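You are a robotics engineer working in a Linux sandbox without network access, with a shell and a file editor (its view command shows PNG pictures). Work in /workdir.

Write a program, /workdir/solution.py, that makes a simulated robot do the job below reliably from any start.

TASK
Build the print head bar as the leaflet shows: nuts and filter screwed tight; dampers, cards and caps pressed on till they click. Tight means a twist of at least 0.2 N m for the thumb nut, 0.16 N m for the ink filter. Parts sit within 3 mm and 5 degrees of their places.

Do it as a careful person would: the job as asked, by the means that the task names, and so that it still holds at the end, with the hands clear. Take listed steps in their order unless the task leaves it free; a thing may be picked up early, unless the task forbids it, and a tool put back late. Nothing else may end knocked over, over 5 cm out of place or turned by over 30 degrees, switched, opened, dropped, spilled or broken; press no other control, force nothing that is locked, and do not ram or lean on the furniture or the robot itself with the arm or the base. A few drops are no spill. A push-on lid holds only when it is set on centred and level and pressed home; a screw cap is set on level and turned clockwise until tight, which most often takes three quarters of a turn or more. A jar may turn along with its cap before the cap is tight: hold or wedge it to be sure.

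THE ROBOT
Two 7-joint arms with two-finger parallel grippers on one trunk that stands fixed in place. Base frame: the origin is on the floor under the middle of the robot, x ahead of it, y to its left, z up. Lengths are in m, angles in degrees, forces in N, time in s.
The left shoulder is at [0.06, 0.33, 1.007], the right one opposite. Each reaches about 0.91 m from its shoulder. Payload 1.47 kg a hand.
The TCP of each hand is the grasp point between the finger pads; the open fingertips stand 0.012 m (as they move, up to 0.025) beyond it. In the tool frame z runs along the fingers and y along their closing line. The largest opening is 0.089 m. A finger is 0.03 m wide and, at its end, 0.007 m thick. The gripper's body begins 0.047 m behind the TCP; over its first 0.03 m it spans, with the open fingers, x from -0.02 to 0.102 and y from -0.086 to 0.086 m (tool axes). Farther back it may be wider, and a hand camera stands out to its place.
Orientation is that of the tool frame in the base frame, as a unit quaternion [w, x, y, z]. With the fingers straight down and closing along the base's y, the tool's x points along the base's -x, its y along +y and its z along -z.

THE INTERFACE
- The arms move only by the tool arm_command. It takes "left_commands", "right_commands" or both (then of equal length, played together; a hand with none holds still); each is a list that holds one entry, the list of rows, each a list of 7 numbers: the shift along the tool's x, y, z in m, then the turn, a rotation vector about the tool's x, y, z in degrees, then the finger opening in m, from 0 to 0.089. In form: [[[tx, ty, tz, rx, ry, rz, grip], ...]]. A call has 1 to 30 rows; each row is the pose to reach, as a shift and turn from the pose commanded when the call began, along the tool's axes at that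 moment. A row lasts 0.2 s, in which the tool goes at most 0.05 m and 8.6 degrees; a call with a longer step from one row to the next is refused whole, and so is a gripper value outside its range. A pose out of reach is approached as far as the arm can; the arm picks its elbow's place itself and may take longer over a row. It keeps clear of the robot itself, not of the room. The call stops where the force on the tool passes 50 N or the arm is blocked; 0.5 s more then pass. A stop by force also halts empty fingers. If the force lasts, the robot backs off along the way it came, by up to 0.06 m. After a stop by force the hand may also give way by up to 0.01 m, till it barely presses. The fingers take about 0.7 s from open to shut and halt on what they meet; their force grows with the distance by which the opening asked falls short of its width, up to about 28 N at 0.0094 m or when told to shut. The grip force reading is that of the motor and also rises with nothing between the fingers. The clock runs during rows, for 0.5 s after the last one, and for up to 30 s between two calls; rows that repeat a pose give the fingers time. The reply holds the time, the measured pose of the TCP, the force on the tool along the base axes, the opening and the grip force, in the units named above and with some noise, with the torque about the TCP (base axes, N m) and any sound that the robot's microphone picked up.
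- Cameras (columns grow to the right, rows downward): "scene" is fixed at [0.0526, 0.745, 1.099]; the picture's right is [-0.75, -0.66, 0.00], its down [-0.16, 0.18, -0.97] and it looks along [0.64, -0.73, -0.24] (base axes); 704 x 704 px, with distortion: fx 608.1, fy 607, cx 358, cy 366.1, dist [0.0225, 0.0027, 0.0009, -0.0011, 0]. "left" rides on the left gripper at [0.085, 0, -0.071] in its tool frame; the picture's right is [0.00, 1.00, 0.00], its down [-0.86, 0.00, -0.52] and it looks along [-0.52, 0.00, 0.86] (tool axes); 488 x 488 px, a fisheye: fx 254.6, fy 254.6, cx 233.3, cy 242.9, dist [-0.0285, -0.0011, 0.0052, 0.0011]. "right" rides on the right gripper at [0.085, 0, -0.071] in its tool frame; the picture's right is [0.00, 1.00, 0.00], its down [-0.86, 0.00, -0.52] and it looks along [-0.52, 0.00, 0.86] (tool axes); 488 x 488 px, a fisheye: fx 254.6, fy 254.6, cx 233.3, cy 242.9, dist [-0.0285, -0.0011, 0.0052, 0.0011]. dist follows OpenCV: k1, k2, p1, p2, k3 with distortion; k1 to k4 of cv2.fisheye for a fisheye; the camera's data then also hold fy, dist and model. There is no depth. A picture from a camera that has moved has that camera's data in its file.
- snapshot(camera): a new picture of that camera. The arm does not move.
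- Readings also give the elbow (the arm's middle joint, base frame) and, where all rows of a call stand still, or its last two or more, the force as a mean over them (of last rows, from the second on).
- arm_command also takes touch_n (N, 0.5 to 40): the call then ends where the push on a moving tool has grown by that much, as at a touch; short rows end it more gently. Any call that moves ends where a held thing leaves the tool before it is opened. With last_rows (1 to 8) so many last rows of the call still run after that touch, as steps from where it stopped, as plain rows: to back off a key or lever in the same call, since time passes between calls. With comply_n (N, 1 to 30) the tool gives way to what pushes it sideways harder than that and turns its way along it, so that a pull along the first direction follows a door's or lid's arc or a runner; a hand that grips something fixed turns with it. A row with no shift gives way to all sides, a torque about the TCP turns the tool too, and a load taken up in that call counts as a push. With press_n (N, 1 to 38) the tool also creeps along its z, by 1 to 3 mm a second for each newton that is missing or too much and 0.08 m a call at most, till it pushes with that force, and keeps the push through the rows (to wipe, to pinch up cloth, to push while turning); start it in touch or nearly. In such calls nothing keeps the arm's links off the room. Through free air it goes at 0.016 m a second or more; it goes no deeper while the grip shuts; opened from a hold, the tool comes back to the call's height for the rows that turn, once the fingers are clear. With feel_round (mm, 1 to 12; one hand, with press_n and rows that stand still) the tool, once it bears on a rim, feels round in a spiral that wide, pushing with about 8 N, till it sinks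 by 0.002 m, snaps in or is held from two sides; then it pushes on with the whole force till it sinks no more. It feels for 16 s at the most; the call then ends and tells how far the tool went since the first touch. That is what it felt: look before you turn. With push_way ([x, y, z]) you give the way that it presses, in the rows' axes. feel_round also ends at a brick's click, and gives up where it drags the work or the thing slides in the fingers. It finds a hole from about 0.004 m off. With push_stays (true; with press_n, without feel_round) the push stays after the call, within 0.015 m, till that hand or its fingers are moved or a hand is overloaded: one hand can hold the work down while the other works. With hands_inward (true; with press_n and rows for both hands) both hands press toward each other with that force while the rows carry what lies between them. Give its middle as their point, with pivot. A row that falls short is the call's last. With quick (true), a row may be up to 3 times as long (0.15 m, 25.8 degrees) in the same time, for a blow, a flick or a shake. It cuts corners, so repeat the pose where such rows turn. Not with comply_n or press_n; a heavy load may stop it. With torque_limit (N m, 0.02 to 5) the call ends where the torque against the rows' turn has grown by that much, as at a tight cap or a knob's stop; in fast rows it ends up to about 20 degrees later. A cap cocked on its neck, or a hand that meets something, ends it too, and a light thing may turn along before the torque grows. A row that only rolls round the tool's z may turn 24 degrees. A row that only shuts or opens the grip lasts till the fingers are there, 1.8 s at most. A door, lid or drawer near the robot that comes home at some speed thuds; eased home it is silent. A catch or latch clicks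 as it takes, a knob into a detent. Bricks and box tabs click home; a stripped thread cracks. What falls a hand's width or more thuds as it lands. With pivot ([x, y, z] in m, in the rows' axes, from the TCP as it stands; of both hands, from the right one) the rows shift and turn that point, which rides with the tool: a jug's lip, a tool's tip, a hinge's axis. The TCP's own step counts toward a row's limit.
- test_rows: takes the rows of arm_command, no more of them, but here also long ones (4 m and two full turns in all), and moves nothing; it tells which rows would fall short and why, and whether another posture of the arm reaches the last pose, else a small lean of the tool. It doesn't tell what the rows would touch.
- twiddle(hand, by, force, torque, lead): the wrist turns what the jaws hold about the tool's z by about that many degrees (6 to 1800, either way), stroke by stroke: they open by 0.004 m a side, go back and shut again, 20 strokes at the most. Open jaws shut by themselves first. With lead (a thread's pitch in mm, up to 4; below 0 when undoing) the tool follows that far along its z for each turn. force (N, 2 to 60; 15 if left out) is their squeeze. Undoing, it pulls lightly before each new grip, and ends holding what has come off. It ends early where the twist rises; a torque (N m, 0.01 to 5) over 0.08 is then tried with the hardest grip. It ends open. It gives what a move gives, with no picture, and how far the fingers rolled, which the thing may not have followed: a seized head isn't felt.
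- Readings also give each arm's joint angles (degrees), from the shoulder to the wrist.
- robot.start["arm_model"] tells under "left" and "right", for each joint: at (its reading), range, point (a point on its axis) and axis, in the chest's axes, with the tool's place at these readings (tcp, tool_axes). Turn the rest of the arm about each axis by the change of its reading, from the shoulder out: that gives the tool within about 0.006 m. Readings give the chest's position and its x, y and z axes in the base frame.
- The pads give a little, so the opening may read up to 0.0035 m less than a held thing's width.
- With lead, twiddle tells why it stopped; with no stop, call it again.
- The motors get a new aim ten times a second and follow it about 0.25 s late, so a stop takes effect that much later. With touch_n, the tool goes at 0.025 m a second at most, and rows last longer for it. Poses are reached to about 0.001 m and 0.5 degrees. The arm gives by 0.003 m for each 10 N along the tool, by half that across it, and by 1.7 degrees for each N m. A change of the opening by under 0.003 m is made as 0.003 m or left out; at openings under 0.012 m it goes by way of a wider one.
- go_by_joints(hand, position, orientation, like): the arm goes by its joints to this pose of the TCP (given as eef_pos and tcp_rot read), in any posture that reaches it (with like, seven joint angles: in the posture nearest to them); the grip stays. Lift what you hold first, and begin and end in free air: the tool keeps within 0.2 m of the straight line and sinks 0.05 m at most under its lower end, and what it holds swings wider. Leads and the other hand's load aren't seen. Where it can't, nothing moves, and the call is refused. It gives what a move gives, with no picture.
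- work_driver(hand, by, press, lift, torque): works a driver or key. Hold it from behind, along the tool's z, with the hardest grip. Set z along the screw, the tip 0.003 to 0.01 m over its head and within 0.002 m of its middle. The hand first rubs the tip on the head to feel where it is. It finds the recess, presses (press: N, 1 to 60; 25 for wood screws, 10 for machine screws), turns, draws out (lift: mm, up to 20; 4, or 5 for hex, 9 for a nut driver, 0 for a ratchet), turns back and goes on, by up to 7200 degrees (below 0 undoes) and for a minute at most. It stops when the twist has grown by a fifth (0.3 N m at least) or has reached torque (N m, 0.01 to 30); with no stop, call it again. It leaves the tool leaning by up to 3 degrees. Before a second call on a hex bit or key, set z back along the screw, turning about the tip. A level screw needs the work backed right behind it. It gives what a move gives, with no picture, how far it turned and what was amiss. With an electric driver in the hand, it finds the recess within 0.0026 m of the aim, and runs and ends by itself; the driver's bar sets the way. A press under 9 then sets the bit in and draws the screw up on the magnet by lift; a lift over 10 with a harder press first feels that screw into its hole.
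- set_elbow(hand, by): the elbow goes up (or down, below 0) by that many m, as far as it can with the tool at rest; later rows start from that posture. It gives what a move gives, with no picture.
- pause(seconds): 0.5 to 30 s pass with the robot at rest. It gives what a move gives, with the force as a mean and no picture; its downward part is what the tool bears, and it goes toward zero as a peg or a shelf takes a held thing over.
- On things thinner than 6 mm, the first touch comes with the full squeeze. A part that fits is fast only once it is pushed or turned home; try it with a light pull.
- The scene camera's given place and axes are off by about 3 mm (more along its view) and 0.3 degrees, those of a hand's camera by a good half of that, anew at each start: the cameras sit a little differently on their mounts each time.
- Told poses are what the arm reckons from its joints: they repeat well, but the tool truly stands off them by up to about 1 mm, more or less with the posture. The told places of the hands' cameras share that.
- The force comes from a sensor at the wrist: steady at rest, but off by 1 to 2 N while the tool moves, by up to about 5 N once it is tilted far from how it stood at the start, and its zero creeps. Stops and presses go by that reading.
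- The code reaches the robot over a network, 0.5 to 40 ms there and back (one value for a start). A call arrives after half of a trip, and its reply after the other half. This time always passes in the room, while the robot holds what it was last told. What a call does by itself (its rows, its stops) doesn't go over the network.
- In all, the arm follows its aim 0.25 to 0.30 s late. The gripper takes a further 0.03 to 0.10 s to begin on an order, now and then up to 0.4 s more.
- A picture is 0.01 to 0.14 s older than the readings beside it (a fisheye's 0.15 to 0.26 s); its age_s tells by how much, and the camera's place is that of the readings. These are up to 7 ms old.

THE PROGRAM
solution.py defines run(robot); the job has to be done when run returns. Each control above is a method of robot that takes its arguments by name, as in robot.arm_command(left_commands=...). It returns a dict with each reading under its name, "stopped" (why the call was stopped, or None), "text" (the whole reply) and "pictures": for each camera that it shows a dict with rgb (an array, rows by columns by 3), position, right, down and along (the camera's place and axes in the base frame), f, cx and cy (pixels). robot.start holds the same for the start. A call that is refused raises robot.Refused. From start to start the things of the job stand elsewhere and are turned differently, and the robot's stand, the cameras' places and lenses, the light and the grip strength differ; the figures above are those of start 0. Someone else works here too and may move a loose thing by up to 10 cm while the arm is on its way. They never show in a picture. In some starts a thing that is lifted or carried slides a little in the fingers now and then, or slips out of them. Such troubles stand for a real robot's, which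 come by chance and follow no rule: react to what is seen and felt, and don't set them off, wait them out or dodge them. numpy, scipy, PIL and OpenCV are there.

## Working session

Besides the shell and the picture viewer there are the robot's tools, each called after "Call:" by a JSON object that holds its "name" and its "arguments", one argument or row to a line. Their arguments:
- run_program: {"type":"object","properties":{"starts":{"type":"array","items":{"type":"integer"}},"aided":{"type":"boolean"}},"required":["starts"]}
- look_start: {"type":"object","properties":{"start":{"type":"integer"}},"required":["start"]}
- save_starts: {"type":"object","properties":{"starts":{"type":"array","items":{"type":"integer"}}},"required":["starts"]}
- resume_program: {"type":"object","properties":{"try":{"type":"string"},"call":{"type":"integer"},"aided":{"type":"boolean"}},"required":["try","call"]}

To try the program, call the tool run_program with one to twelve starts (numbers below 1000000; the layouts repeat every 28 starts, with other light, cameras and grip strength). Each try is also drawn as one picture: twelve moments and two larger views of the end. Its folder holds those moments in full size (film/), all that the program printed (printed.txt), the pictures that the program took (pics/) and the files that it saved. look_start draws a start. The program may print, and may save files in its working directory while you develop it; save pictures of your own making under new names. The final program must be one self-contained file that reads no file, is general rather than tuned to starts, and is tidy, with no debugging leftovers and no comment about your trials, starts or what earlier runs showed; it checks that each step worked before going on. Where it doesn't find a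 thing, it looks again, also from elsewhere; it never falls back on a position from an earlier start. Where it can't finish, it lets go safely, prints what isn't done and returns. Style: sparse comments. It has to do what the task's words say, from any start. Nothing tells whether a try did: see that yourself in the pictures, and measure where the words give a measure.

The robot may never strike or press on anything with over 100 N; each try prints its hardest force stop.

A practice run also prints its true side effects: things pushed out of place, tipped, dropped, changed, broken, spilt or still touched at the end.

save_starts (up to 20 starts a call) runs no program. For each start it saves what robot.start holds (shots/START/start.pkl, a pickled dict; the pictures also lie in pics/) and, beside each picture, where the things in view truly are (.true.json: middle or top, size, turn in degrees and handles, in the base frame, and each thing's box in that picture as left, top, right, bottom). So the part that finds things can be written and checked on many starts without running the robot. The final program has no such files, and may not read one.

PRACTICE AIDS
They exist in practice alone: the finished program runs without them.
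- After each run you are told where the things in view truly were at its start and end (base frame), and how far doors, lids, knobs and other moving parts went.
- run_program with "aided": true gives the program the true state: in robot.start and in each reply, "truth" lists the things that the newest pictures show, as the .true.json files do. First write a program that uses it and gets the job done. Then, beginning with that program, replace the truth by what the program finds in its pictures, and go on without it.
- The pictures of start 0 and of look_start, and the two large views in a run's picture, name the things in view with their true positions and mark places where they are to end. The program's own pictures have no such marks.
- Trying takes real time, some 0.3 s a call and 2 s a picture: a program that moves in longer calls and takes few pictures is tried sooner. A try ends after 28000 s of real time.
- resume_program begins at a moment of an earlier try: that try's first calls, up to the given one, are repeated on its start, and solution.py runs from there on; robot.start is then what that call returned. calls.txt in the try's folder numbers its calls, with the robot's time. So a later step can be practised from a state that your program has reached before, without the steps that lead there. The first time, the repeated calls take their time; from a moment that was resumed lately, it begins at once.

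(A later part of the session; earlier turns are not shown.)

```bash
cd /workdir/dev; cat job.py
```

```text
from arm import *  #local


# ---------------------------------------------------------------- grasps

REACH = 0.632
HOVER = 0.04


class Grasp:
    """How a part is held from its top: the hand leans by `lean`, the part's axis lies `shift` toward the camera."""

    def __init__(self, kind, lean=0, shift=0.0):
        self.kind, self.lean, self.shift = kind, lean, shift
        over_flange = (kind is HEAD) * max(0.0, 0.015 * np.sin(np.radians(lean)) - 0.0045)
        self.hand = (pose((-shift, 0, kind.grip + over_flange), attitude(0, lean))
                     @ pose((0, 0, -fingertip(kind.width))))

    def on(self, T, heading):
        """The tool's pose on a part, turned as near to `heading` as the part's shape allows."""
        by = heading - yaw_of(T)
        return T @ flat(0, 0, 0, by if self.kind.round else 180 * round(by / 180)) @ self.hand


def usual_heading(arm, kind):
    return -90 * arm.sign if kind is BRIDGE else 0


def grasps(arm, kind, goal, built, upright=False):
    """The grasps with which an arm can bring a part to its goal, each with a cost."""
    leans, shifts = range(0, 45, 5), (0, 0.003, -0.003, 0.006, -0.006, 0.009, -0.009)
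    if upright:
        leans, shifts = (0,), (0,)
    elif kind is CARD:  # the back of a finger has to pass the next card
        leans, shifts = (30, 35, 40), (0.0055,)
    for lean in leans:
        for shift in shifts:
            grasp = Grasp(kind, lean, shift)
            there = grasp.on(goal, usual_heading(arm, kind))
            if max(arm.stretch(there), arm.stretch(raised(there, HOVER))) < REACH:
                tight = max(0.0, 0.002 - clearance(there, kind.width + 0.001, built))
                yield 0.02 * (1 + (kind is HEAD)) * lean + 100 * abs(shift) + 2000 * tight, grasp


def home(arm, T):
    """The tool's pose when the held part has this pose, or one that is as good."""
    kind, hand = arm.load.kind, inv(arm.load.T)
    by = (usual_heading(arm, kind) - heading_of(T @ hand) + 180) % 360 - 180
    return T @ flat(0, 0, 0, by if kind.round else 180 * round(by / 180)) @ hand


def middle_of(thing):
    return apply(thing.T, Skin(thing.kind).middle)


def pinches(thing):
    """Ways to hold a part that lies anyhow: (cost, tool pose, width, whether the pads lie square on it)."""
    kind, skin = thing.kind, Skin(thing.kind)
    frames = [turn('z', a) for a in range(0, 360, 20 if kind.round else 90)]
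    if kind is BRIDGE:
        frames = [turn('x', a) for a in range(0, 360, 90)]
    turns = [(thing.T[:3, :3] @ F @ attitude(0, a), True) for F in frames for a in range(0, 360, 15)]
    turns += [(attitude(heading, lean), False) for heading in range(-90, 91, 15) for lean in (0, 20, 35)]
    middle = middle_of(thing)
    for R, square in turns:
        if R[2, 2] > -0.62 or R[2, 0] < -0.35 or abs(heading_of(R)) > 150:
            continue
        q = (apply(thing.T, skin.dense) - middle) @ R
        q = q[(np.abs(q[:, [0, 2]]) < 0.07).all(1)]
        sides = np.full((2, 141, 141), -1.0)
        for side, sign in zip(sides, (1, -1)):
            np.maximum.at(side, tuple(np.rint(q[:, [0, 2]].T * 1000).astype(int) + 70), sign * q[:, 1])
        # what each pad meets, for every mm cell in which the middle of the fingertips may be
        sides = maximum_filter1d(np.maximum.accumulate(sides, 2), 30, 1)
        width = sides.sum(0)
        shrunk = np.roll(np.minimum(np.roll(width, 3, 0), np.roll(width, -3, 0)), 2, 1)
        firm = (width > 0.008) & (width < 0.07) & (np.roll(width, -2, 1) - shrunk < 0.0012)
        margin = distance_transform_edt(firm)
        base = 4 * (1 + R[2, 2]) + 4 * abs(R[2, 1]) + 0.005 * abs(heading_of(R))
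        for i, k in np.argwhere(margin[16:125:3, :110:2] >= 3) * (3, 2) + (16, 0):
            w = round(width[i, k], 3)
            at = np.array([(i - 70) / 1000, (sides[0, i, k] - sides[1, i, k]) / 2, (k - 70) / 1000 - fingertip(w)])
            cost = base + 0.5 * max(0, 6 - margin[i, k]) + 0.01 * abs(i - 70) + (0 if square else 6 + 60 * w)
            yield cost, pose(middle + R @ at, R), w, square


def meeting(giver, relative):
    """How the giver is turned for a hand-over in which the taker has this pose in the giver's frame."""
    across = giver.sign * unit(relative[:3, 2] - UP)
    ahead = unit(np.cross(across, np.array([0.2, 0, -1]) - relative[:3, 2]))
    return np.array([ahead, across, np.cross(ahead, across)])


def second_grasp(giver, thing, first, width, grasp):
    """A cost and the other hand's pose, in the part's frame, to take over a part that is held at `first`."""
    kind, first, best = thing.kind, inv(thing.T) @ first, (6, None)
    room = fingers(kind.width) + fingers(kind.width + 0.016) + PALM
    points = apply(first, np.vstack([hand_points(width), hand_points(width + 0.01)]))
    for higher in {BRIDGE: (0,), HEAD: (0, 0.003)}.get(kind, (0, 0.003, 0.006)):
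        for by in (0, 180):
            T = flat(0, 0, higher, yaw_of(first) * kind.round + by) @ grasp.hand
            relative = inv(first) @ T
            cameras = meeting(giver, relative) @ np.array([(1, 0, 0), relative[:3, 0]]).T
            cost = 150 * higher + 4 * np.maximum(0, -0.3 - cameras[0]).sum() + 0.3 * (1 - relative[2, 0])
            if cost < best[0] and gap(points, [(room, T)]) > 0.003:
                best = cost, T
    return best


# ---------------------------------------------------------------- the job

HIGH = 0.95
SURVEY = (0.6, 0.27), (0.735, 0.31)
SEARCH = [(x, y) for x in (0.56, 0.73) for y in (-0.45, -0.27, -0.09, 0.09, 0.27, 0.45)]
RING = sorted([(0.0013 * (a + b % 2 / 2), 0.0012 * b, 0) for a in range(-4, 5) for b in range(-2, 3)],
              key=lambda spot: np.hypot(spot[0], 1.5 * spot[1]))


def hops(seat):
    """Offsets from the aim at which to try a part: along and across the hand in m, and a turn in degrees."""
    if seat.kind is BRIDGE:
        return RING[:7] + [(0, 0, 0.5), (0, 0, -0.5)] + RING[7:13] + [(0.005, 0, 0), (-0.005, 0, 0)]
    if seat.kind is CARD:
        return [RING[0], (0, -0.0012, 0), (0, 0.0012, 0), *RING[1:7]]
    return RING[:9 if seat.torque or seat.clicks else 19]


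def tilt_of(T):
    return np.degrees(np.arccos(np.clip(T[2, 2], -1, 1)))


class Job:
    def __init__(self, robot):
        self.robot = robot
        self.arms = Arm(robot, 'left'), Arm(robot, 'right')
        self.seats, self.loose, self.racks, self.plate = leaflet(), [], [], None
        self.busy, self.lost, self.ready = None, None, False
        self.snags, self.misses = [], []

    # ------------------------------------------------------------ what is where

    def built(self):
        return [(PLATE.solids, self.plate)] + [(s.kind.solids, self.plate @ s.T) for s in self.seats if s.filled]

    def bodies(self, but=None):
        own_rack = [(but.kind.rack, but.T)] if but and not but.stray else []
        return self.built() + self.racks + own_rack + [thing.body for thing in self.loose if thing is not but]

    def other(self, arm):
        return self.arms[arm is self.arms[0]]

    def nearer(self, y):
        return self.busy if abs(y) < 0.04 else self.arms[int(y < 0)]

    def missing(self, kind):
        return sum(s.kind is kind and not s.filled for s in self.seats) - sum(t.kind is kind for t in self.loose)

    def missed(self, thing):
        """Whether a try to take a part from this place has failed before."""
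        return any(np.linalg.norm((thing.at - place)[:2]) < 0.008 for place in self.misses)

    def scan(self, view, near=None, within=0.0, expected=None):
        """Update the list of standing things from a picture."""
        kinds = [kind for kind in PARTS if any(s.kind is kind and not s.filled for s in self.seats)]
        found = [thing for kind in kinds for thing in detect(view, kind, self.built(), self.plate, near, within)]
        fresh = []
        for thing in sorted(found, key=lambda t: -t.quality):
            awaited = thing.kind is expected and np.linalg.norm(thing.at - near) < 0.008
            if thing.quality > (0.35 if awaited else 0.6) and not any(thing.overlaps(other) for other in fresh):
                fresh.append(thing)
        for old in self.loose[:]:
            rivals = [thing for thing in fresh if thing.overlaps(old)]
            if any(old.stray or t.kind is not old.kind and t.quality < old.quality for t in rivals):
                fresh = [thing for thing in fresh if thing not in rivals]
            elif rivals:
                self.loose.remove(old)
        self.loose += fresh
        for thing in sorted(self.loose, key=lambda t: t.quality):
            if self.missing(thing.kind) < 0 and thing.quality < 0.75 and not thing.stray and thing not in fresh:
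                self.loose.remove(thing)
        note('  scan:', '; '.join(f'{t.kind.name} {(t.at[:2]*1000).round(1)} {yaw_of(t.T):.0f} q{t.quality:.2f}' for t in fresh))  #dev
        mark('scan', things=[(t.kind.name, t.T) for t in fresh])  #dev
        return fresh

    def overlook(self, arm, x, y):
        """A picture from high over a place on the bench."""
        self.travel(arm, pose((min(x - 0.065, 0.70), y, 0.92), attitude(0, np.interp(x, (0.6, 0.75), (10, 20)))))
        return arm.look()

    def study(self, kind, place, radius):
        """Look at a place from three sides for a part that may lie anyhow; gives the likeliest."""
        (x, y), arm, views = place[:2], self.nearer(place[1]), []
        for back, heading, lean in ((0, 70, 0), (0.12, 0, 25), (0, -70, 0)):
            self.travel(arm, pose((np.clip(x - back, 0.46, 0.68), y, 0.885), attitude(heading, lean)), OPEN)
            views.append(arm.look())
        thing = Finder(views, kind, self.bodies(), np.array([x, y, TABLE_Z + 0.03]), radius).at_rest()
        note(f'! study {kind.name} at {x:.3f},{y:.3f} pics {_N.pics-3}:', (thing.at * 1000).round(), thing.T[:3, 2].round(2), f'q{thing.quality:.2f}', np.round(thing.parts, 2))  #dev
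        mark('study', 3, things=[(kind.name, thing.T)], bodies=self.bodies(), place=(x, y, radius))  #dev
        return thing

    def search(self, kind, near):
        """Look over the bench, beginning at `near`, till one more part of this kind is found."""
        found = [(0.0, None)]
        for place in [near[:2]] + sorted(SEARCH, key=lambda spot: np.linalg.norm(spot - near[:2])):
            thing = self.study(kind, place, 0.13)
            if thing.quality > 0.25 and np.linalg.norm(middle_of(thing)[:2] - place) > 0.05:
                thing = self.study(kind, middle_of(thing), 0.04)
            middle = middle_of(thing)
            if gap(middle[None], [(t.kind.shape, t.T) for t in self.loose]) > 0.003:
                found.append((thing.quality - 0.15 * (np.linalg.norm((middle - near)[:2]) > 0.14), thing))
            merit, thing = max(found, key=lambda option: option[0])
            if merit > (0.45 if len(found) < 5 else 0.28):
                break
        if merit > 0.28:
            if tilt_of(thing.T) < 12 and abs(thing.at[2] - TABLE_Z - kind.lift) < 0.003 and not self.missed(thing):
                thing = Thing(kind, flat(*thing.at[:2], TABLE_Z + kind.lift, yaw_of(thing.T)), thing.quality)
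            self.loose.append(thing)

    def find_plate(self, arm):
        for y in (0, 0.08, -0.08):
            view = self.overlook(arm, 0.70, y)
            for found in detect(view, PLATE, [], most=1):
                plate, shown = fit([view], PLATE.solids, found.T, [], (5, 5, 0.3, 0, 0, 1), reaches=(8, 5, 3, 2))
                note('find plate', ps(plate), shown)  #dev
                if shown > 0.3:
                    self.plate = plate
                    return
        raise Setback('the base plate is not in sight')

    def get_ready(self):
        """Find the plate, measure how each hand's camera sits, and look over the bench."""
        for arm in self.arms[::-1]:
            arm.swing_to(pose((0.60, 0.33 * arm.sign, 0.96), attitude(0, 20)))
        self.find_plate(self.arms[1])
        for arm in self.arms[::-1]:
            views = []
            for x, y, z, heading, lean, opening in ((0.63, 0, 0.90, 0, 20, OPEN), (0.66, 0.05, 0.88, -60, 15, 0.04),
                                                    (0.66, -0.02, 0.88, 60, 10, 0.065)):
                self.travel(arm, pose((x, y * arm.sign, z), attitude(heading * arm.sign, lean)), opening)
                views.append(arm.look())
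            arm.mount, self.plate, shown = calibrate(views, self.plate)
            note('calibrated', ds(arm.mount), ps(self.plate), shown)  #dev
            self.scan(views[0])
            for x, y in SURVEY:
                self.scan(self.overlook(arm, x, y * arm.sign))
        self.ready = True

    # ------------------------------------------------------------ moving about

    @staticmethod
    def rest(arm):
        return pose((0.58, 0.40 * arm.sign, 0.96), attitude(0, 15))

    @staticmethod
    def unwind(arm):
        """Go up and back to free air, and there into the usual posture."""
        x, y, z = arm.tool[:3, 3]
        free = pose((min(x, 0.6), y, max(z, HIGH)), arm.tool[:3, :3])
        arm.move(raised(arm.tool, free[2, 3] - z), free, step=0.025)
        rot = attitude(usual_heading(arm, arm.load and arm.load.kind), 10)
        if not arm.swing_to(pose(free[:3, 3], rot)):
            arm.move(pose((0.5, 0.3 * arm.sign, 1.08), rot), step=0.025)
            arm.swing_to(pose((0.6, 0.3 * arm.sign, HIGH), rot))

    def travel(self, arm, goal, grip=None):
        """Go to a pose over whatever stands between, with the other arm out of the way."""
        if self.busy not in (None, arm):
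            self.travel(self.busy, self.rest(self.busy))
        self.busy = arm
        if arm.wound:
            note('! wound', arm.joints)  #dev
            self.unwind(arm)
        load = apply(arm.load.T, arm.load.kind.corners) if arm.load else np.zeros((1, 3))
        points, reach = np.vstack([hand_points(0.03), load]), max(0.05, np.abs(load).max() + 0.02)
        for _ in range(2):
            line, top = np.linspace(arm.tool[:2, 3], goal[:2, 3], 40), TABLE_Z + 0.056
            for solids, T in self.bodies() if self.plate is not None else []:
                corners = apply(T, np.vstack([s.corners for s in solids]))
                top = max(top, corners[np.linalg.norm(corners[:, None, :2] - line, axis=2).min(1) < reach, 2]
                          .max(initial=0))
            path = [raised(T, max(0.0, top + 0.013 - apply(T, points)[:, 2].min())) for T in (arm.tool, goal)]
            if abs(heading_of(arm.tool) - heading_of(goal)) > 150:
                path.insert(1, pose((path[0][:3, 3] + path[1][:3, 3]) / 2 + 0.01 * UP, attitude(0, 15)))
            if path[0][2, 3] > arm.tool[2, 3] + 0.002:
                arm.move(path[0], step=0.02, settle=0)
            arm.move(*path[1:], step=0.025 if arm.load else 0.04, grip=grip)
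            if arm.is_at(path[-1]):
                break
            note("! short", np.round(apart(arm.tool, path[-1]), 3))  #dev
            self.unwind(arm)
        else:
            raise Setback(f'the {arm.side} arm does not get there')
< truncated lines 293-448 >
... second):
        """Pass the held part to the other hand, which takes it at the pose `second` in the part's frame."""
        kind, relative = giver.load.kind, giver.load.T @ second
        aside = pose((0, 0.09 * giver.sign, 0))
        self.unwind(giver)
        for forward, swing in ((5, 0), (25, 0), (-10, 0), (45, 0), (10, 25), (10, -25)):
            first = pose(rot=turn('z', swing) @ turn('y', -forward) @ meeting(giver, relative))
            first[:3, 3] = (0.55, 0, 0.90 + 0.5 * kind.half.max()) - (first @ relative)[:3, 3]
            before = first @ relative @ pose((0, 0, -0.05))
            if taker.swing_to(inv(aside) @ before) and not taker.flipped and giver.swing_to(aside @ first):
                giver.move(first, step=0.02)
                taker.move(before, step=0.02, grip=kind.width + 0.016)
                if giver.is_at(first) and taker.is_at(before):
                    break
                taker.move(inv(aside) @ before)
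                giver.move(aside @ first, step=0.02)
        else:
            raise Setback('the hands cannot meet')
        giver.look(); taker.look()  #dev
        if not taker.move(giver.part @ second, step=0.003, touch_n=6):
            taker.look()  #dev
            taker.jaws(0)
        if abs(taker.opening + 0.0005 - kind.width) > 0.003:
            taker.jaws(kind.width + 0.016)
            taker.move(before, inv(aside) @ before, step=0.015)
            raise Setback(f'the {taker.side} hand missed the {kind.name}')
        giver.release(0.005)
        taker.hold(kind, inv(second), 0.7 * kind.width)
        back = giver.tool @ pose((0, 0, -0.05))
        giver.move(back, aside @ back, step=0.01)

    def plan_pinch(self, arm, thing, goal):
        """The best way to take up a part that lies: (cost, pose, width, the other hand's pose on it, if any)."""
        kind, best, others = thing.kind, (np.inf, None, None, None), self.bodies(but=thing)
        nozzles = [(HEAD.shape[-1:], thing.T)] * (kind is HEAD)
        grasp = min(grasps(self.other(arm), kind, goal, self.built()), key=lambda option: option[0])[1]
        for cost, here, width, square in sorted(pinches(thing), key=lambda option: option[0]):
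            if cost < best[0] and arm.stretch(here) < REACH:
                cost += self.hazard(here, width + 0.008, others) + 20 * (clearance(here, width, nozzles) < 0.002)
                if cost < best[0]:
                    more, second = second_grasp(arm, thing, here, width, grasp) if square else (6, None)
                    best = min(best, (cost + more, here, width, second), key=lambda plan: plan[0])
        return best

    def drag(self, arm, thing):
        """Draw a part that lies on the bench away from its neighbours, under the shut fingertips, if that helps."""
        points, others, middle = apply(thing.T, Skin(thing.kind).dense[:2000]), self.bodies(but=thing), middle_of(thing)
        shifts = [turn('z', a)[0] * 0.035 for a in range(0, 360, 30)]
        shift = max(shifts, key=lambda s: sum(gap(points + k * s, others) for k in (0.2, 0.6, 1))
                    - ((middle + s)[0] < 0.52))
        top = points[np.linalg.norm((points - middle)[:, :2], axis=1) < 0.008, 2].max()
        poses = [pose((*middle[:2], top + fingertip(0)), attitude(heading, 0)) for heading in (0, 45, -45, 90, -90)]
        here = max(poses, key=lambda T: min(0.004, clearance(T, 0, others)))
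        if (points[:, 2].min() > TABLE_Z + 0.003 or gap(points + shift, others) < gap(points, others) + 0.01
                or clearance(here, 0, others) < 0.001 or arm.stretch(here) > REACH):
            return False
        note('! drag', (shift * 1000).round())  #dev
        self.travel(arm, raised(here, 0.01), 0)
        arm.move(raised(here, -0.005), step=0.0012, touch_n=4)
        arm.move(pose(shift) @ arm.tool, step=0.003, press_n=6)
        arm.rise(0.02)
        self.loose.remove(thing)
        self.misses.append(thing.at)
        self.lost = middle + shift
        return True

    def rescue(self, thing, seat):
        """Take up a part that has fallen: into its seat if it cannot stand, else upright on a clear place."""
        kind, arm = thing.kind, self.nearer(thing.at[1])
        goal = self.plate @ seat.T if kind.rack else self.free_spot(kind, but=thing)
        cost, grasp, here = self.plan(arm, thing, goal)
        if cost < 10 and tilt_of(thing.T) < 45:
            note('! direct', round(cost, 2), grasp.lean, grasp.shift)  #dev
            thing.T = here @ inv(grasp.hand)
            self.take(arm, thing, here, kind.width, kind.play)
        else:
            cost, here, width, second = self.plan_pinch(arm, thing, goal)
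            if here is None:
                raise Setback(f'the {kind.name} lies out of reach')
            if cost >= 10 and not self.missed(thing) and self.drag(arm, thing):
                return
            note('! pinch', round(cost, 2), width, 'second', second is not None, ps(here), round(heading_of(here)))  #dev
            self.take(arm, thing, here, width, 0.004)
            if second is None:
                return self.put_aside(arm)
            try:
                self.hand_over(arm, self.other(arm), second)
            finally:
                self.part_hands()
            arm = self.other(arm)
        if kind.rack:
            self.inspect(arm)
            self.insert(arm, seat)
        else:
            self.set_down(arm, home(arm, goal))

    def part_hands(self):
        """After work with both hands: the empty one to its rest, the other into the usual posture."""
        idle, self.busy = sorted(self.arms, key=lambda arm: bool(arm.load))
        idle.swing_to(self.rest(idle))
        self.unwind(self.busy)

    def inspect(self, arm):
        """Measure with both cameras how the part sits in the fingers."""
        kind, other = arm.load.kind, self.other(arm)
        self.travel(arm, pose((0.55, 0, 0.88 + 0.1 * (kind is BRIDGE)), attitude(45 * arm.sign, 0)))
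        middle = apply(arm.part, Skin(kind).middle)
        near = pose(middle + (0, -0.11 * arm.sign, -0.005), attitude(90 * arm.sign, 55))
        far = pose((0, -0.08 * arm.sign, 0.03)) @ near
        other.move(far, near, step=0.03, grip=0.02)
        views = [arm.look(), other.look()]
        other.move(far, self.rest(other))
        thing = in_hand(*views, kind, arm.part, self.bodies())
        note('! inspect', ds(inv(arm.part) @ thing.T), round(thing.quality, 2))  #dev
        mark('study', 2, things=[(kind.name, thing.T)], bodies=[views[0].hand, *self.bodies()], guess=arm.part)  #dev
        if thing.quality > 0.4:
            arm.load.T = inv(arm.tool) @ thing.T

    # ------------------------------------------------------------ putting in

    def aim(self, arm, seat):
        """Go over the seat and look at the plate; gives the tool's pose when the part is home."""
        kind = seat.kind
        for _ in range(2):
            self.travel(arm, raised(home(arm, self.plate @ seat.T), max(0.024, seat.rim + 0.008)))
            plate, shown = fit([arm.look()], PLATE.solids, self.plate, [(kind.solids, arm.part), *self.built()[1:]],
                               (2, 2, 0.3, 0, 0, 0.5), seat.T[:3, 3], (8, 5, 3, 2))
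            note('plate', ds(inv(self.plate @ seat.T) @ plate @ seat.T), shown)  #dev
            mark('aim', things=[(kind.name, arm.part), (PLATE.name, plate)])  #dev
            if shown > 0.4:
                self.plate = plate
                break
            self.find_plate(arm)
        return home(arm, self.plate @ seat.T)

    @staticmethod
    def press(arm, zero):
        """Press straight down, step by step, till the part clicks or the force is too much."""
        start, asked = arm.tool[:3, 3], np.zeros(3)
        outward = unit((start - SHOULDER[arm.side]) * (1, 1, 0))
        for _ in range(12):
            force = arm.force - zero
            on_rim = arm.load.kind is CARD and start[2] - arm.tool[2, 3] < 0.0008
            if arm.clicked or force[2] > (11.5 if on_rim else 22):
                break
            shift = 0.00006 * force * (1, 1, 0) - 0.003 * UP - 0.0004 * outward
            arm.nudge(shift, 2)
            asked += shift
        note('pressed', arm.clicked, (arm.force - zero).round(1), ((arm.tool[:3, 3] - start) * 1000).round(1))  #dev
        arm.nudge(arm.tool[:3, 3] - start - asked, 4)
        return arm.clicked

    def beside(self, seat):
        """The way in which a finger has to keep off the neighbouring card, if there is one."""
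        return -self.plate[:3, 1] * (seat.kind is CARD and any(s.filled for s in self.seats if s.kind is CARD))

    def feel_in(self, arm, seat):
        """Lower the part at spots round the aim till it goes in, and press it home if it is one that clicks."""
        goal = self.aim(arm, seat)
        ahead, height = flat(*(goal @ arm.load.T)[:3, 3], heading_of(goal)), 0.0
        zero, arm.clicked = arm.force, False
        save_state(self, arm, seat, goal)  #dev
        clear = pose(0.001 * self.beside(seat)) @ raised(goal, seat.rim + 0.004)
        arm.move(raised(clear, arm.tool[2, 3] - clear[2, 3]), settle=0)
        arm.move(clear, step=0.004, settle=0, touch_n=6)
        for a, b, c in hops(seat):
            there = ahead @ flat(a, b, 0, c) @ inv(ahead) @ goal
            over = raised(there, max(seat.rim, height) + 0.004)
            arm.move(raised(arm.tool, max(0.0, over[2, 3] - arm.tool[2, 3])), over, step=0.004, settle=0)
            arm.move(raised(there, -0.004), step=0.0012, touch_n=6)
            height = arm.tool[2, 3] - goal[2, 3]
            note('hop', round(a * 1000, 1), round(b * 1000, 1), 'height', round(height * 1000, 1), 'at', (apply(inv(ahead), arm.part[:3, 3])[:2] * 1000).round(1))  #dev
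            if height < seat.entry and (not seat.clicks or self.press(arm, zero)):
                return True
            if not -0.002 < height < seat.rim + 0.008:
                break
        arm.rise(0.025)
        return False

    def screw(self, arm, seat):
        """Twist the part till it is tight; the jaws end open."""
        start, sunk, arm.load = arm.tool[:3, 3], 0.0, None
        arm.nudge(-0.001 * UP)
        for _ in range(5):
            reply = arm.read(self.robot.twiddle(hand=arm.side, by=1800, force=20, torque=seat.torque, lead=1.0))
            arm.grip = arm.opening
            if 'rose to the torque' in reply['text']:
                return True
            sunk = min(sunk + 0.003, seat.entry - 0.003)
            arm.move(pose(start - sunk * UP, arm.tool[:3, :3]), step=0.003)
        return False

    def looks_seated(self, view, seat):
        T = self.plate @ seat.T
        found, shown = fit([view], seat.kind.solids, T, self.built(), (1, 1, 2, 0, 0, 0))
        alike = likeness(view, seat.kind.solids, found, self.built())
        note('seated', ds(inv(T) @ found), round(shown, 2), round(alike, 2))  #dev
        return shown > 0.3 and alike > 0.3 and apart(T, found)[0] < 0.003

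    def insert(self, arm, seat):
        kind = seat.kind
        if not self.feel_in(arm, seat):
            self.inspect(arm)
            goal = home(arm, self.plate @ seat.T)
            if (arm.stretch(goal) > REACH + 0.008 or clearance(goal, kind.width, self.built()) < -0.001
                    or not self.feel_in(arm, seat)):
                raise Setback(f'the {kind.name} does not go in')
        note('final height', round((arm.part[2, 3] - (self.plate @ seat.T)[2, 3]) * 1000, 1))  #dev
        if seat.torque:
            seat.fast = self.screw(arm, seat)
        elif self.beside(seat).any():
            arm.load, arm.grip = None, arm.opening + 0.003
            arm.nudge(0.0011 * self.beside(seat))
        else:
            arm.release(min(kind.play, 0.003))
        arm.rise(0.035)
        seat.filled = (self.looks_seated(arm.look(), seat) and seat.fast) or seat.clicks
        mark('left', things=[(kind.name, self.plate @ seat.T)])  #dev
        if seat.torque:
            self.unwind(arm)
        if not seat.filled:
            self.lost = (self.plate @ seat.T)[:3, 3]
            raise Setback(f'the {kind.name} does not seem to sit in its place')

    def sits(self, thing, seat):
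        off = inv(self.plate @ seat.T) @ thing.T
        return seat.fast and np.linalg.norm(off[:3, 3]) < 0.003 and tilt_of(off) < 6

    def fill(self, seat):
        """One go at a seat: it ends filled, or a part is nearer to being ready for it."""
        begin(self, seat)  #dev
        kind, goal, upright = seat.kind, self.plate @ seat.T, bool(seat.torque)
        for arm in self.arms:
            if arm.load:
                self.put_aside(arm)
        if self.lost is not None or not any(t.kind is kind for t in self.loose):
            near, self.lost = goal[:3, 3] if self.lost is None else self.lost, None
            self.search(kind, near)
        things = [t for t in self.loose if t.kind is kind]
        if not things:
            raise Setback(f'no {kind.name} is in sight')
        thing = min(things, key=lambda t: np.linalg.norm(t.at - goal[:3, 3]) - t.stray)
        if self.sits(thing, seat):
            self.loose.remove(thing)
            seat.filled = True
        elif thing.stray:
            self.rescue(thing, seat)
        else:
            nearer = self.nearer(thing.at[1])
            costs = {arm: self.plan(arm, thing, goal, upright)[0] + (arm is not nearer) for arm in self.arms}
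            arm = min(costs, key=costs.get)
            if costs[arm] < 10 or kind.rack:
                self.pick(arm, thing, goal, upright)
                self.insert(arm, seat)
            else:
                spot = self.free_spot(kind)
                self.pick(nearer, thing, spot)
                self.set_down(nearer, home(nearer, spot))

    def persist(self, step, done, tries):
        """Repeat a step till `done()` holds; tells whether it does."""
        for _ in range(tries):
            if done():
                break
            try:
                step()
            except (Setback, self.robot.Refused) as trouble:
                note('SETBACK', trouble)  #dev
                print('Setback:', trouble)
                self.lost = getattr(trouble, 'place', self.lost)
        return done()

    def clear_off(self, arm):
        if arm.load:
            self.put_aside(arm)
        self.travel(arm, self.rest(arm), OPEN)

    def work(self):
        if self.persist(self.get_ready, lambda: self.ready, 3):
            for seat in self.seats:
                if not self.persist(lambda: self.fill(seat), lambda: seat.filled, 12):
                    break
        for arm in sorted(self.arms, key=lambda arm: arm is not self.busy):
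            self.persist(lambda: self.clear_off(arm), lambda: not arm.load and arm.is_at(self.rest(arm)), 3)
        left = [seat.kind.name for seat in self.seats if not seat.filled]
        print('Not fitted: ' + ', '.join(left) if left else 'The print head bar is built.')


def run(robot):
    Job(robot).work()
```

```bash
cd /workdir/dev; cat arm.py stray.py
```

```text
from stray import *  #local


# ---------------------------------------------------------------- the arms

SHOULDER = dict(left=np.array([0.06, 0.33, 1.007]), right=np.array([0.06, -0.33, 1.007]))
POSTURE = [20, 30, -15, 95, 5, 50, 0]
OPEN = 0.089


def attitude(heading, lean):
    """Fingers down, the camera toward `heading`, the fingertips leaning that way by `lean`."""
    return turn('z', heading) @ turn('y', -lean) @ np.diag([1.0, -1.0, -1.0])


def heading_of(T):
    return float(np.degrees(np.arctan2(T[0, 1], -T[1, 1])))


def lean_of(T):
    return float(np.degrees(np.arcsin(np.clip(T[2, 0], -1, 1))))


def raised(T, height):
    return pose(UP * height) @ T


def apart(a, b):
    """The distance in m and the angle in degrees between two poses."""
    off = untwist(inv(a) @ b)
    return np.linalg.norm(off[:3]), np.degrees(np.linalg.norm(off[3:]))


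class Setback(Exception):
    """A step did not work and is to be tried anew."""


class Slip(Setback):
    """The held part has left the fingers, at this place."""

    def __init__(self, kind, place):
        super().__init__(f'the {kind.name} slipped out of the fingers')
        self.place = place


class Arm:
    """One arm. `load` is the held part, with its pose in the tool's frame."""

    def __init__(self, robot, side):
        self.robot, self.side = robot, side
        self.sign = 1 if side == 'left' else -1
        self.mount, self.skew, self.grip = np.eye(4), np.zeros(6), OPEN
        self.load, self.span, self.clicked = None, 0.0, False
        self.read(robot.start)

    def read(self, reply):
        w, x, y, z = reply[self.side + '_tcp_rot']
        self.told = pose(reply[self.side + '_eef_pos'], Rotation.from_quat([x, y, z, w]).as_matrix())
        self.tool = self.told @ twist(self.skew)
        self.force = np.array(reply[self.side + '_ft_force'])
        self.opening = reply[self.side + '_opening']
        self.joints = reply[self.side + '_joint angles']
        self.clicked |= 'snap' in reply['text']
        trace(self, reply)  #dev
        if self.load and self.opening < self.span:
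            kind, self.load = self.load.kind, None
            raise Slip(kind, self.tool[:3, 3])
        return reply

    @property
    def part(self):
        """Where the held part is."""
        return self.tool @ self.load.T

    def hold(self, kind, T, span):
        """Note a part in the hand; it counts as lost once the jaws are closer than `span`."""
        self.load, self.span = Thing(kind, T), span

    def stretch(self, T):
        """The distance from shoulder to wrist that a tool pose needs; the arm is straight at 0.648 m."""
        w = T[:3, 3] - 0.247 * T[:3, 2] - SHOULDER[self.side]
        along = w @ T[:3, 2]
        return np.hypot(along, np.linalg.norm(w - along * T[:3, 2]) - 0.076)

    @property
    def wound(self):
        """Whether the arm has drifted toward the ends of its joints."""
        return max(abs(self.joints[k] - POSTURE[k]) for k in (0, 2)) > 68 or self.flipped

    @property
    def flipped(self):
        """Whether the wrist is turned over, which shortens the reach."""
        return self.joints[5] < 0 and abs(self.joints[4]) > 80

    def is_at(self, T):
        distance, angle = apart(self.tool, T)
        return distance < 0.005 and angle < 3

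    def command(self, rows, **options):
        rows = [[*map(float, row), float(self.grip)] for row in rows]
        return self.read(self.robot.arm_command(**{self.side + '_commands': [rows]}, **options))

    def move(self, *path, step=0.04, grip=None, settle=1, **options):
        """Go through the poses of `path` in rows of at most `step` m; tells whether the call was stopped."""
        self.grip = self.grip if grip is None else grip
        poses = [self.tool]
        for goal in path:
            here = poses[-1]
            shift, swing = goal[:3, 3] - here[:3, 3], untwist(inv(here) @ goal)[3:]
            n = int(max(np.linalg.norm(shift) / step, np.degrees(np.linalg.norm(swing)) / 8)) + 1
            poses += [pose(shift * k / n) @ here @ twist(np.r_[0, 0, 0, swing * k / n]) for k in range(1, n + 1)]
        poses += poses[-1:] * settle
        for k in range(0, len(poses) - 1, 30):
            rows = [untwist(inv(poses[k]) @ T) * (1, 1, 1, *[180 / np.pi] * 3) for T in poses[k + 1:k + 31]]
            if self.command(rows, **options)['stopped']:
                return True
        return False

    def rise(self, height, step=0.008):
        self.move(pose(height * way_in(self.tool)) @ self.tool, step=step)

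    def nudge(self, shift, rows=1):
        """Shift the commanded pose, whatever the arm has given way."""
        row = np.r_[shift @ self.tool[:3, :3], 0, 0, 0]
        self.command([row * k / rows for k in range(1, rows + 1)] + [row])

    def jaws(self, opening):
        self.grip = float(np.clip(opening, 0, OPEN))
        self.command([np.zeros(6)])

    def release(self, play):
        self.load = None
        self.jaws(self.opening + 2 * play)

    def swing_to(self, T):
        """Go by the joints, into the posture nearest to the usual one; tells whether the arm got there."""
        x, y, z, w = Rotation.from_matrix(T[:3, :3]).as_quat()
        try:
            self.read(self.robot.go_by_joints(hand=self.side, position=T[:3, 3].tolist(), orientation=[w, x, y, z],
                                              like=POSTURE))
        except self.robot.Refused as refusal:
            note('! refused', refusal)  #dev
            return False
        return self.is_at(T)

    def look(self):
        """A picture, once the arm has stopped swaying."""
        self.read(self.robot.pause(seconds=0.7))
        view = View(self.robot.snapshot(camera=self.side)['pictures'][self.side], self.mount, fingers(self.opening))
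        self.tool = view.tool
        self.skew = 0.6 * self.skew + 0.4 * untwist(inv(self.told) @ view.tool)
        keep(self, view)  #dev
        return view
from world import *  #local


# ---------------------------------------------------------------- parts that lie anyhow

BENCH_X = 0.475, 0.83
WAYS = np.array([(np.cos(2.4 * k) * np.sqrt(1 - z * z), np.sin(2.4 * k) * np.sqrt(1 - z * z), z)
                 for k, z in enumerate(np.linspace(-0.995, 0.995, 200))])


@functools.lru_cache(maxsize=None)
class Skin:
    """Points spread over a kind's surface, with the area that each shows when seen from each of the WAYS."""

    def __init__(self, kind, count=400):
        rng = np.random.default_rng(0)
        hulls = [ConvexHull(s.corners) for s in kind.shape]
        corners = np.vstack([h.points[h.simplices] for h in hulls])
        normals = np.vstack([h.equations[:, :3] for h in hulls])
        owner = np.concatenate([[k] * len(h.simplices) for k, h in enumerate(hulls)])
        area = np.linalg.norm(np.cross(corners[:, 1] - corners[:, 0], corners[:, 2] - corners[:, 0]), axis=1) / 2
        face = rng.choice(len(area), 40 * count, p=area / area.sum())
        points = (rng.dirichlet((1, 1, 1), len(face))[..., None] * corners[face]).sum(1)
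        outside = np.all([s.distance(points + 2e-4 * normals[face]) > 0 for s in kind.shape], 0)
        self.dense, self.middle = points[outside], points[outside].mean(0)
        self.points, face = self.dense[:count], face[outside][:count]
        self.owner, self.shows = owner[face], []
        for way in WAYS:
            _, depth = first_hit([(kind.shape, np.eye(4))], 5 * way, unit(self.points - 5 * way))
            bare = depth > np.linalg.norm(self.points - 5 * way, axis=1) - 5e-4
            self.shows.append(bare * np.maximum(normals[face] @ way, 0))
        self.shows = np.array(self.shows, np.float32)


class Clues:
    """A picture's evidence for a kind's colours round a place, where known bodies don't explain them."""
    SIZE = 256

    def __init__(self, view, kind, bodies, centre, radius):
        ahead = unit(centre - view.origin)
        right = unit(np.cross(view.T[:3, 1], ahead))
        self.origin, self.axes = view.origin, np.array([right, np.cross(ahead, right), ahead]).T
        self.focal = self.SIZE / 2 * np.linalg.norm(centre - view.origin) / radius
        grid = np.stack(np.meshgrid(*[np.arange(self.SIZE) + 0.5 - self.SIZE / 2] * 2), -1).reshape(-1, 2)
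        rays = unit(np.c_[grid, np.full(len(grid), self.focal)]) @ self.axes.T
        pixels, bodies = view.project(view.origin + rays), [view.hand, *bodies]
        seen, (which, depth) = view.sample(pixels), first_hit(bodies, view.origin, rays)
        self.depth = np.where(view.shows(pixels), depth * (rays @ ahead) + 0.003, 0)
        known, colours = np.zeros(len(rays), bool), palette(bodies)
        for shift in (0, 1, -1, self.SIZE, -self.SIZE):
            known |= resembles(seen, colours[np.roll(which, shift)])
        own = np.array([resembles(seen, s.colour) for s in kind.shape])
        self.maps = np.where(own, 1.0 - known, np.where(known, -1.0, 0.4 * own.any(0) - 0.3))
        steel = (colours[which] == COLOURS['steel']).all(1) & (self.depth > 0)
        if kind is DAMPER and steel.any():  # its white is a shade warmer than the deck
            warmth = cv2.blur(((seen[:, 0] - seen[:, 2]) / (seen.mean(1) + 20)).reshape(self.SIZE, -1), (3, 3)).ravel()
            warmer = np.interp(warmth - np.median(warmth[steel]), (0.008, 0.035, 0.11, 0.16), (-0.4, 1, 1, -0.4))
            self.maps[-1] = np.where(own[-1] & steel, warmer, self.maps[-1])

    def look_up(self, local):
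        """The cell in which each point lies (in this picture's axes), and whether it can be seen."""
        cell = np.clip(local[..., :2] * (self.focal / local[..., 2:]) + self.SIZE / 2, 0, self.SIZE - 1).astype(int)
        cell = cell[..., 1] * self.SIZE + cell[..., 0]
        return cell, local[..., 2] < self.depth[cell]

    def heat(self, points, size):
        """How much of the kind shows round these points."""
        width = int(size * self.focal / np.linalg.norm(points.mean(0) - self.origin)) + 1
        smooth = cv2.blur(self.maps.max(0).reshape(self.SIZE, -1), (width, width)).ravel()
        cell, bare = self.look_up((points - self.origin) @ self.axes)
        return smooth[cell] * bare

    def score(self, skin, at, rot):
        """The area that speaks for each of these poses, less the area against it."""
        way = np.einsum('ni,nij->nj', unit(self.origin - at), rot)
        local = skin.points @ (self.axes.T @ rot).transpose(0, 2, 1) + ((at - self.origin) @ self.axes)[:, None]
        cell, bare = self.look_up(local)
        return (self.maps[skin.owner, cell] * bare * skin.shows[(way @ WAYS.T).argmax(1)]).sum(1)


class Finder:
    """Finds the pose of a part that may lie anyhow, within `radius` of `centre`."""
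    CELL = 0.003

    def __init__(self, views, kind, bodies, centre, radius):
        self.views, self.kind, self.bodies, self.centre, self.radius = views, kind, bodies, centre, radius
        self.rng, self.skin, self.ground = np.random.default_rng(0), Skin(kind), None
        self.size = np.linalg.norm(self.skin.points.std(0))
        self.clues = [Clues(view, kind, bodies, centre, radius + 2 * self.size) for view in views]

    def height(self, points):
        """How high points are over the bench or the known bodies."""
        half = len(self.ground) // 2
        cell = np.clip((points[..., :2] - self.centre[:2]) / self.CELL + half + 0.5, 0, 2 * half).astype(int)
        return points[..., 2] - self.ground[cell[..., 1], cell[..., 0]]

    def lowest(self, foot, rot):
        return foot[..., 2] + (rot[..., 2, :] @ self.kind.corners.T).min(-1) - TABLE_Z

    def score(self, at, rot):
        """How well the pictures agree with these poses of the part's middle, unless it sinks in or floats."""
        foot = at - rot @ self.skin.middle
        value = np.mean([c.score(self.skin, foot, rot) for c in self.clues], 0) / self.skin.shows.sum(1).mean()
        low = self.lowest(foot, rot)
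        free = np.minimum(low, self.height(self.skin.points[:150] @ rot.transpose(0, 2, 1) + foot[:, None]).min(1))
        return value - 30 * np.maximum(0, -0.001 - low) - 50 * np.maximum(0, free - 0.002)

    def refine(self, at, rot):
        """The best pose that grows out of these."""
        value, middle = self.score(at, rot), self.skin.middle
        scale = np.r_[0, np.geomspace(0.05, 1, 29)][:, None, None]
        for keep in np.geomspace(60, 5, 13).astype(int):
            best = np.argsort(-value)[:keep]
            swing = (self.rng.normal(0, 0.25, (30, keep, 3)) * scale).reshape(-1, 3)
            at = (at[best] + self.rng.normal(0, 0.25 * self.size, (30, keep, 3)) * scale).reshape(-1, 3)
            rot = Rotation.from_rotvec(swing).as_matrix() @ np.tile(rot[best], (30, 1, 1))
            value = self.score(at, rot)
            best = value.reshape(30, keep).argmax(0) * keep + np.arange(keep)
            at, rot, value = at[best], rot[best], value[best]
        found = []
        for a, r in zip(at, rot):
            T, shown = fit(self.views, self.kind.shape, pose(a - r @ middle, r), self.bodies, (2, 2, 2, 5, 5, 5), middle)
            value = self.score(apply(T, middle)[None], T[None, :3, :3])[0]
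            low = self.lowest(T[:3, 3], T[:3, :3])
            found.append(Thing(self.kind, pose(-UP * low * (low < 0.003)) @ T, shown * np.clip(value, 0, 1) ** 0.5, True))
            found[-1].parts = shown, value  #dev
        return max(found, key=lambda t: t.quality)

    def at_rest(self):
        """The part where it rests on the bench or on something else."""
        half = int((self.radius + 3 * self.size) / self.CELL)
        side, eye = np.arange(-half, half + 1) * self.CELL, self.centre + 30 * UP
        grid = np.stack(np.meshgrid(self.centre[0] + side, self.centre[1] + side, [TABLE_Z]), -1).reshape(-1, 3)
        rays = unit(grid - eye)
        tops = eye[2] + rays[:, 2] * first_hit([*self.bodies, BENCH], eye, rays)[1]
        self.ground = maximum_filter(tops.reshape(len(side), -1), 3)
        spots = (grid[:, None] + np.arange(0.005, 0.1, 0.004)[:, None] * UP).reshape(-1, 3)
        spots = spots[(np.abs(spots - self.centre)[:, :2].max(1) < self.radius) & (self.height(spots) < 0.03)
                      & (spots[:, 0] > BENCH_X[0]) & (spots[:, 0] < BENCH_X[1])]
        heat, found = sum(c.heat(spots, min(self.size * 1.5, 0.025)) for c in self.clues), []
        while len(found) < 4 and not any(thing.quality > 0.8 for thing in found):
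            seed = spots[heat.argmax()]
            heat[np.linalg.norm(spots - seed, axis=1) < 0.025] = -np.inf
            found.append(self.refine(seed + self.rng.normal(0, 0.004, (2000, 3)),
                                     Rotation.from_quat(self.rng.normal(size=(2000, 4))).as_matrix()))
        self.found = found  #dev
        return max(found, key=lambda t: t.quality)


def in_hand(own, side, kind, guess, bodies):
    """The pose of a held part, from its hand's picture and one taken from the side."""
    seen, _ = fit([side], *own.hand, [(kind.shape, guess), *bodies], (1.5, 1.5, 1.5, 0, 0, 0), reaches=(6, 4, 3, 2))
    side.remount(inv(side.told) @ own.tool @ inv(seen) @ side.T)
    middle, bodies, found = Skin(kind).middle, [own.hand, *bodies], []
    for shift, pitch in [(z, a) for z in (0, 0.005, -0.005) for a in (0, 8, -8, 18, -18)]:
        start = guess @ pose(middle + shift * UP, turn('y', pitch)) @ pose(-middle)
        T, shown = fit([own, side], kind.shape, start, bodies, (3, 0.3, 3, 1, 5, 3 * (kind is CARD)), middle, (9, 6, 4, 2))
        found.append(Thing(kind, T, shown * np.mean([likeness(v, kind.shape, T, bodies) for v in (own, side)]) ** 0.25))
        found[-1].parts = shown, (inv(seen) @ own.tool)[:3, 3] * 1000  #dev
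    return max(found, key=lambda t: t.quality)
```

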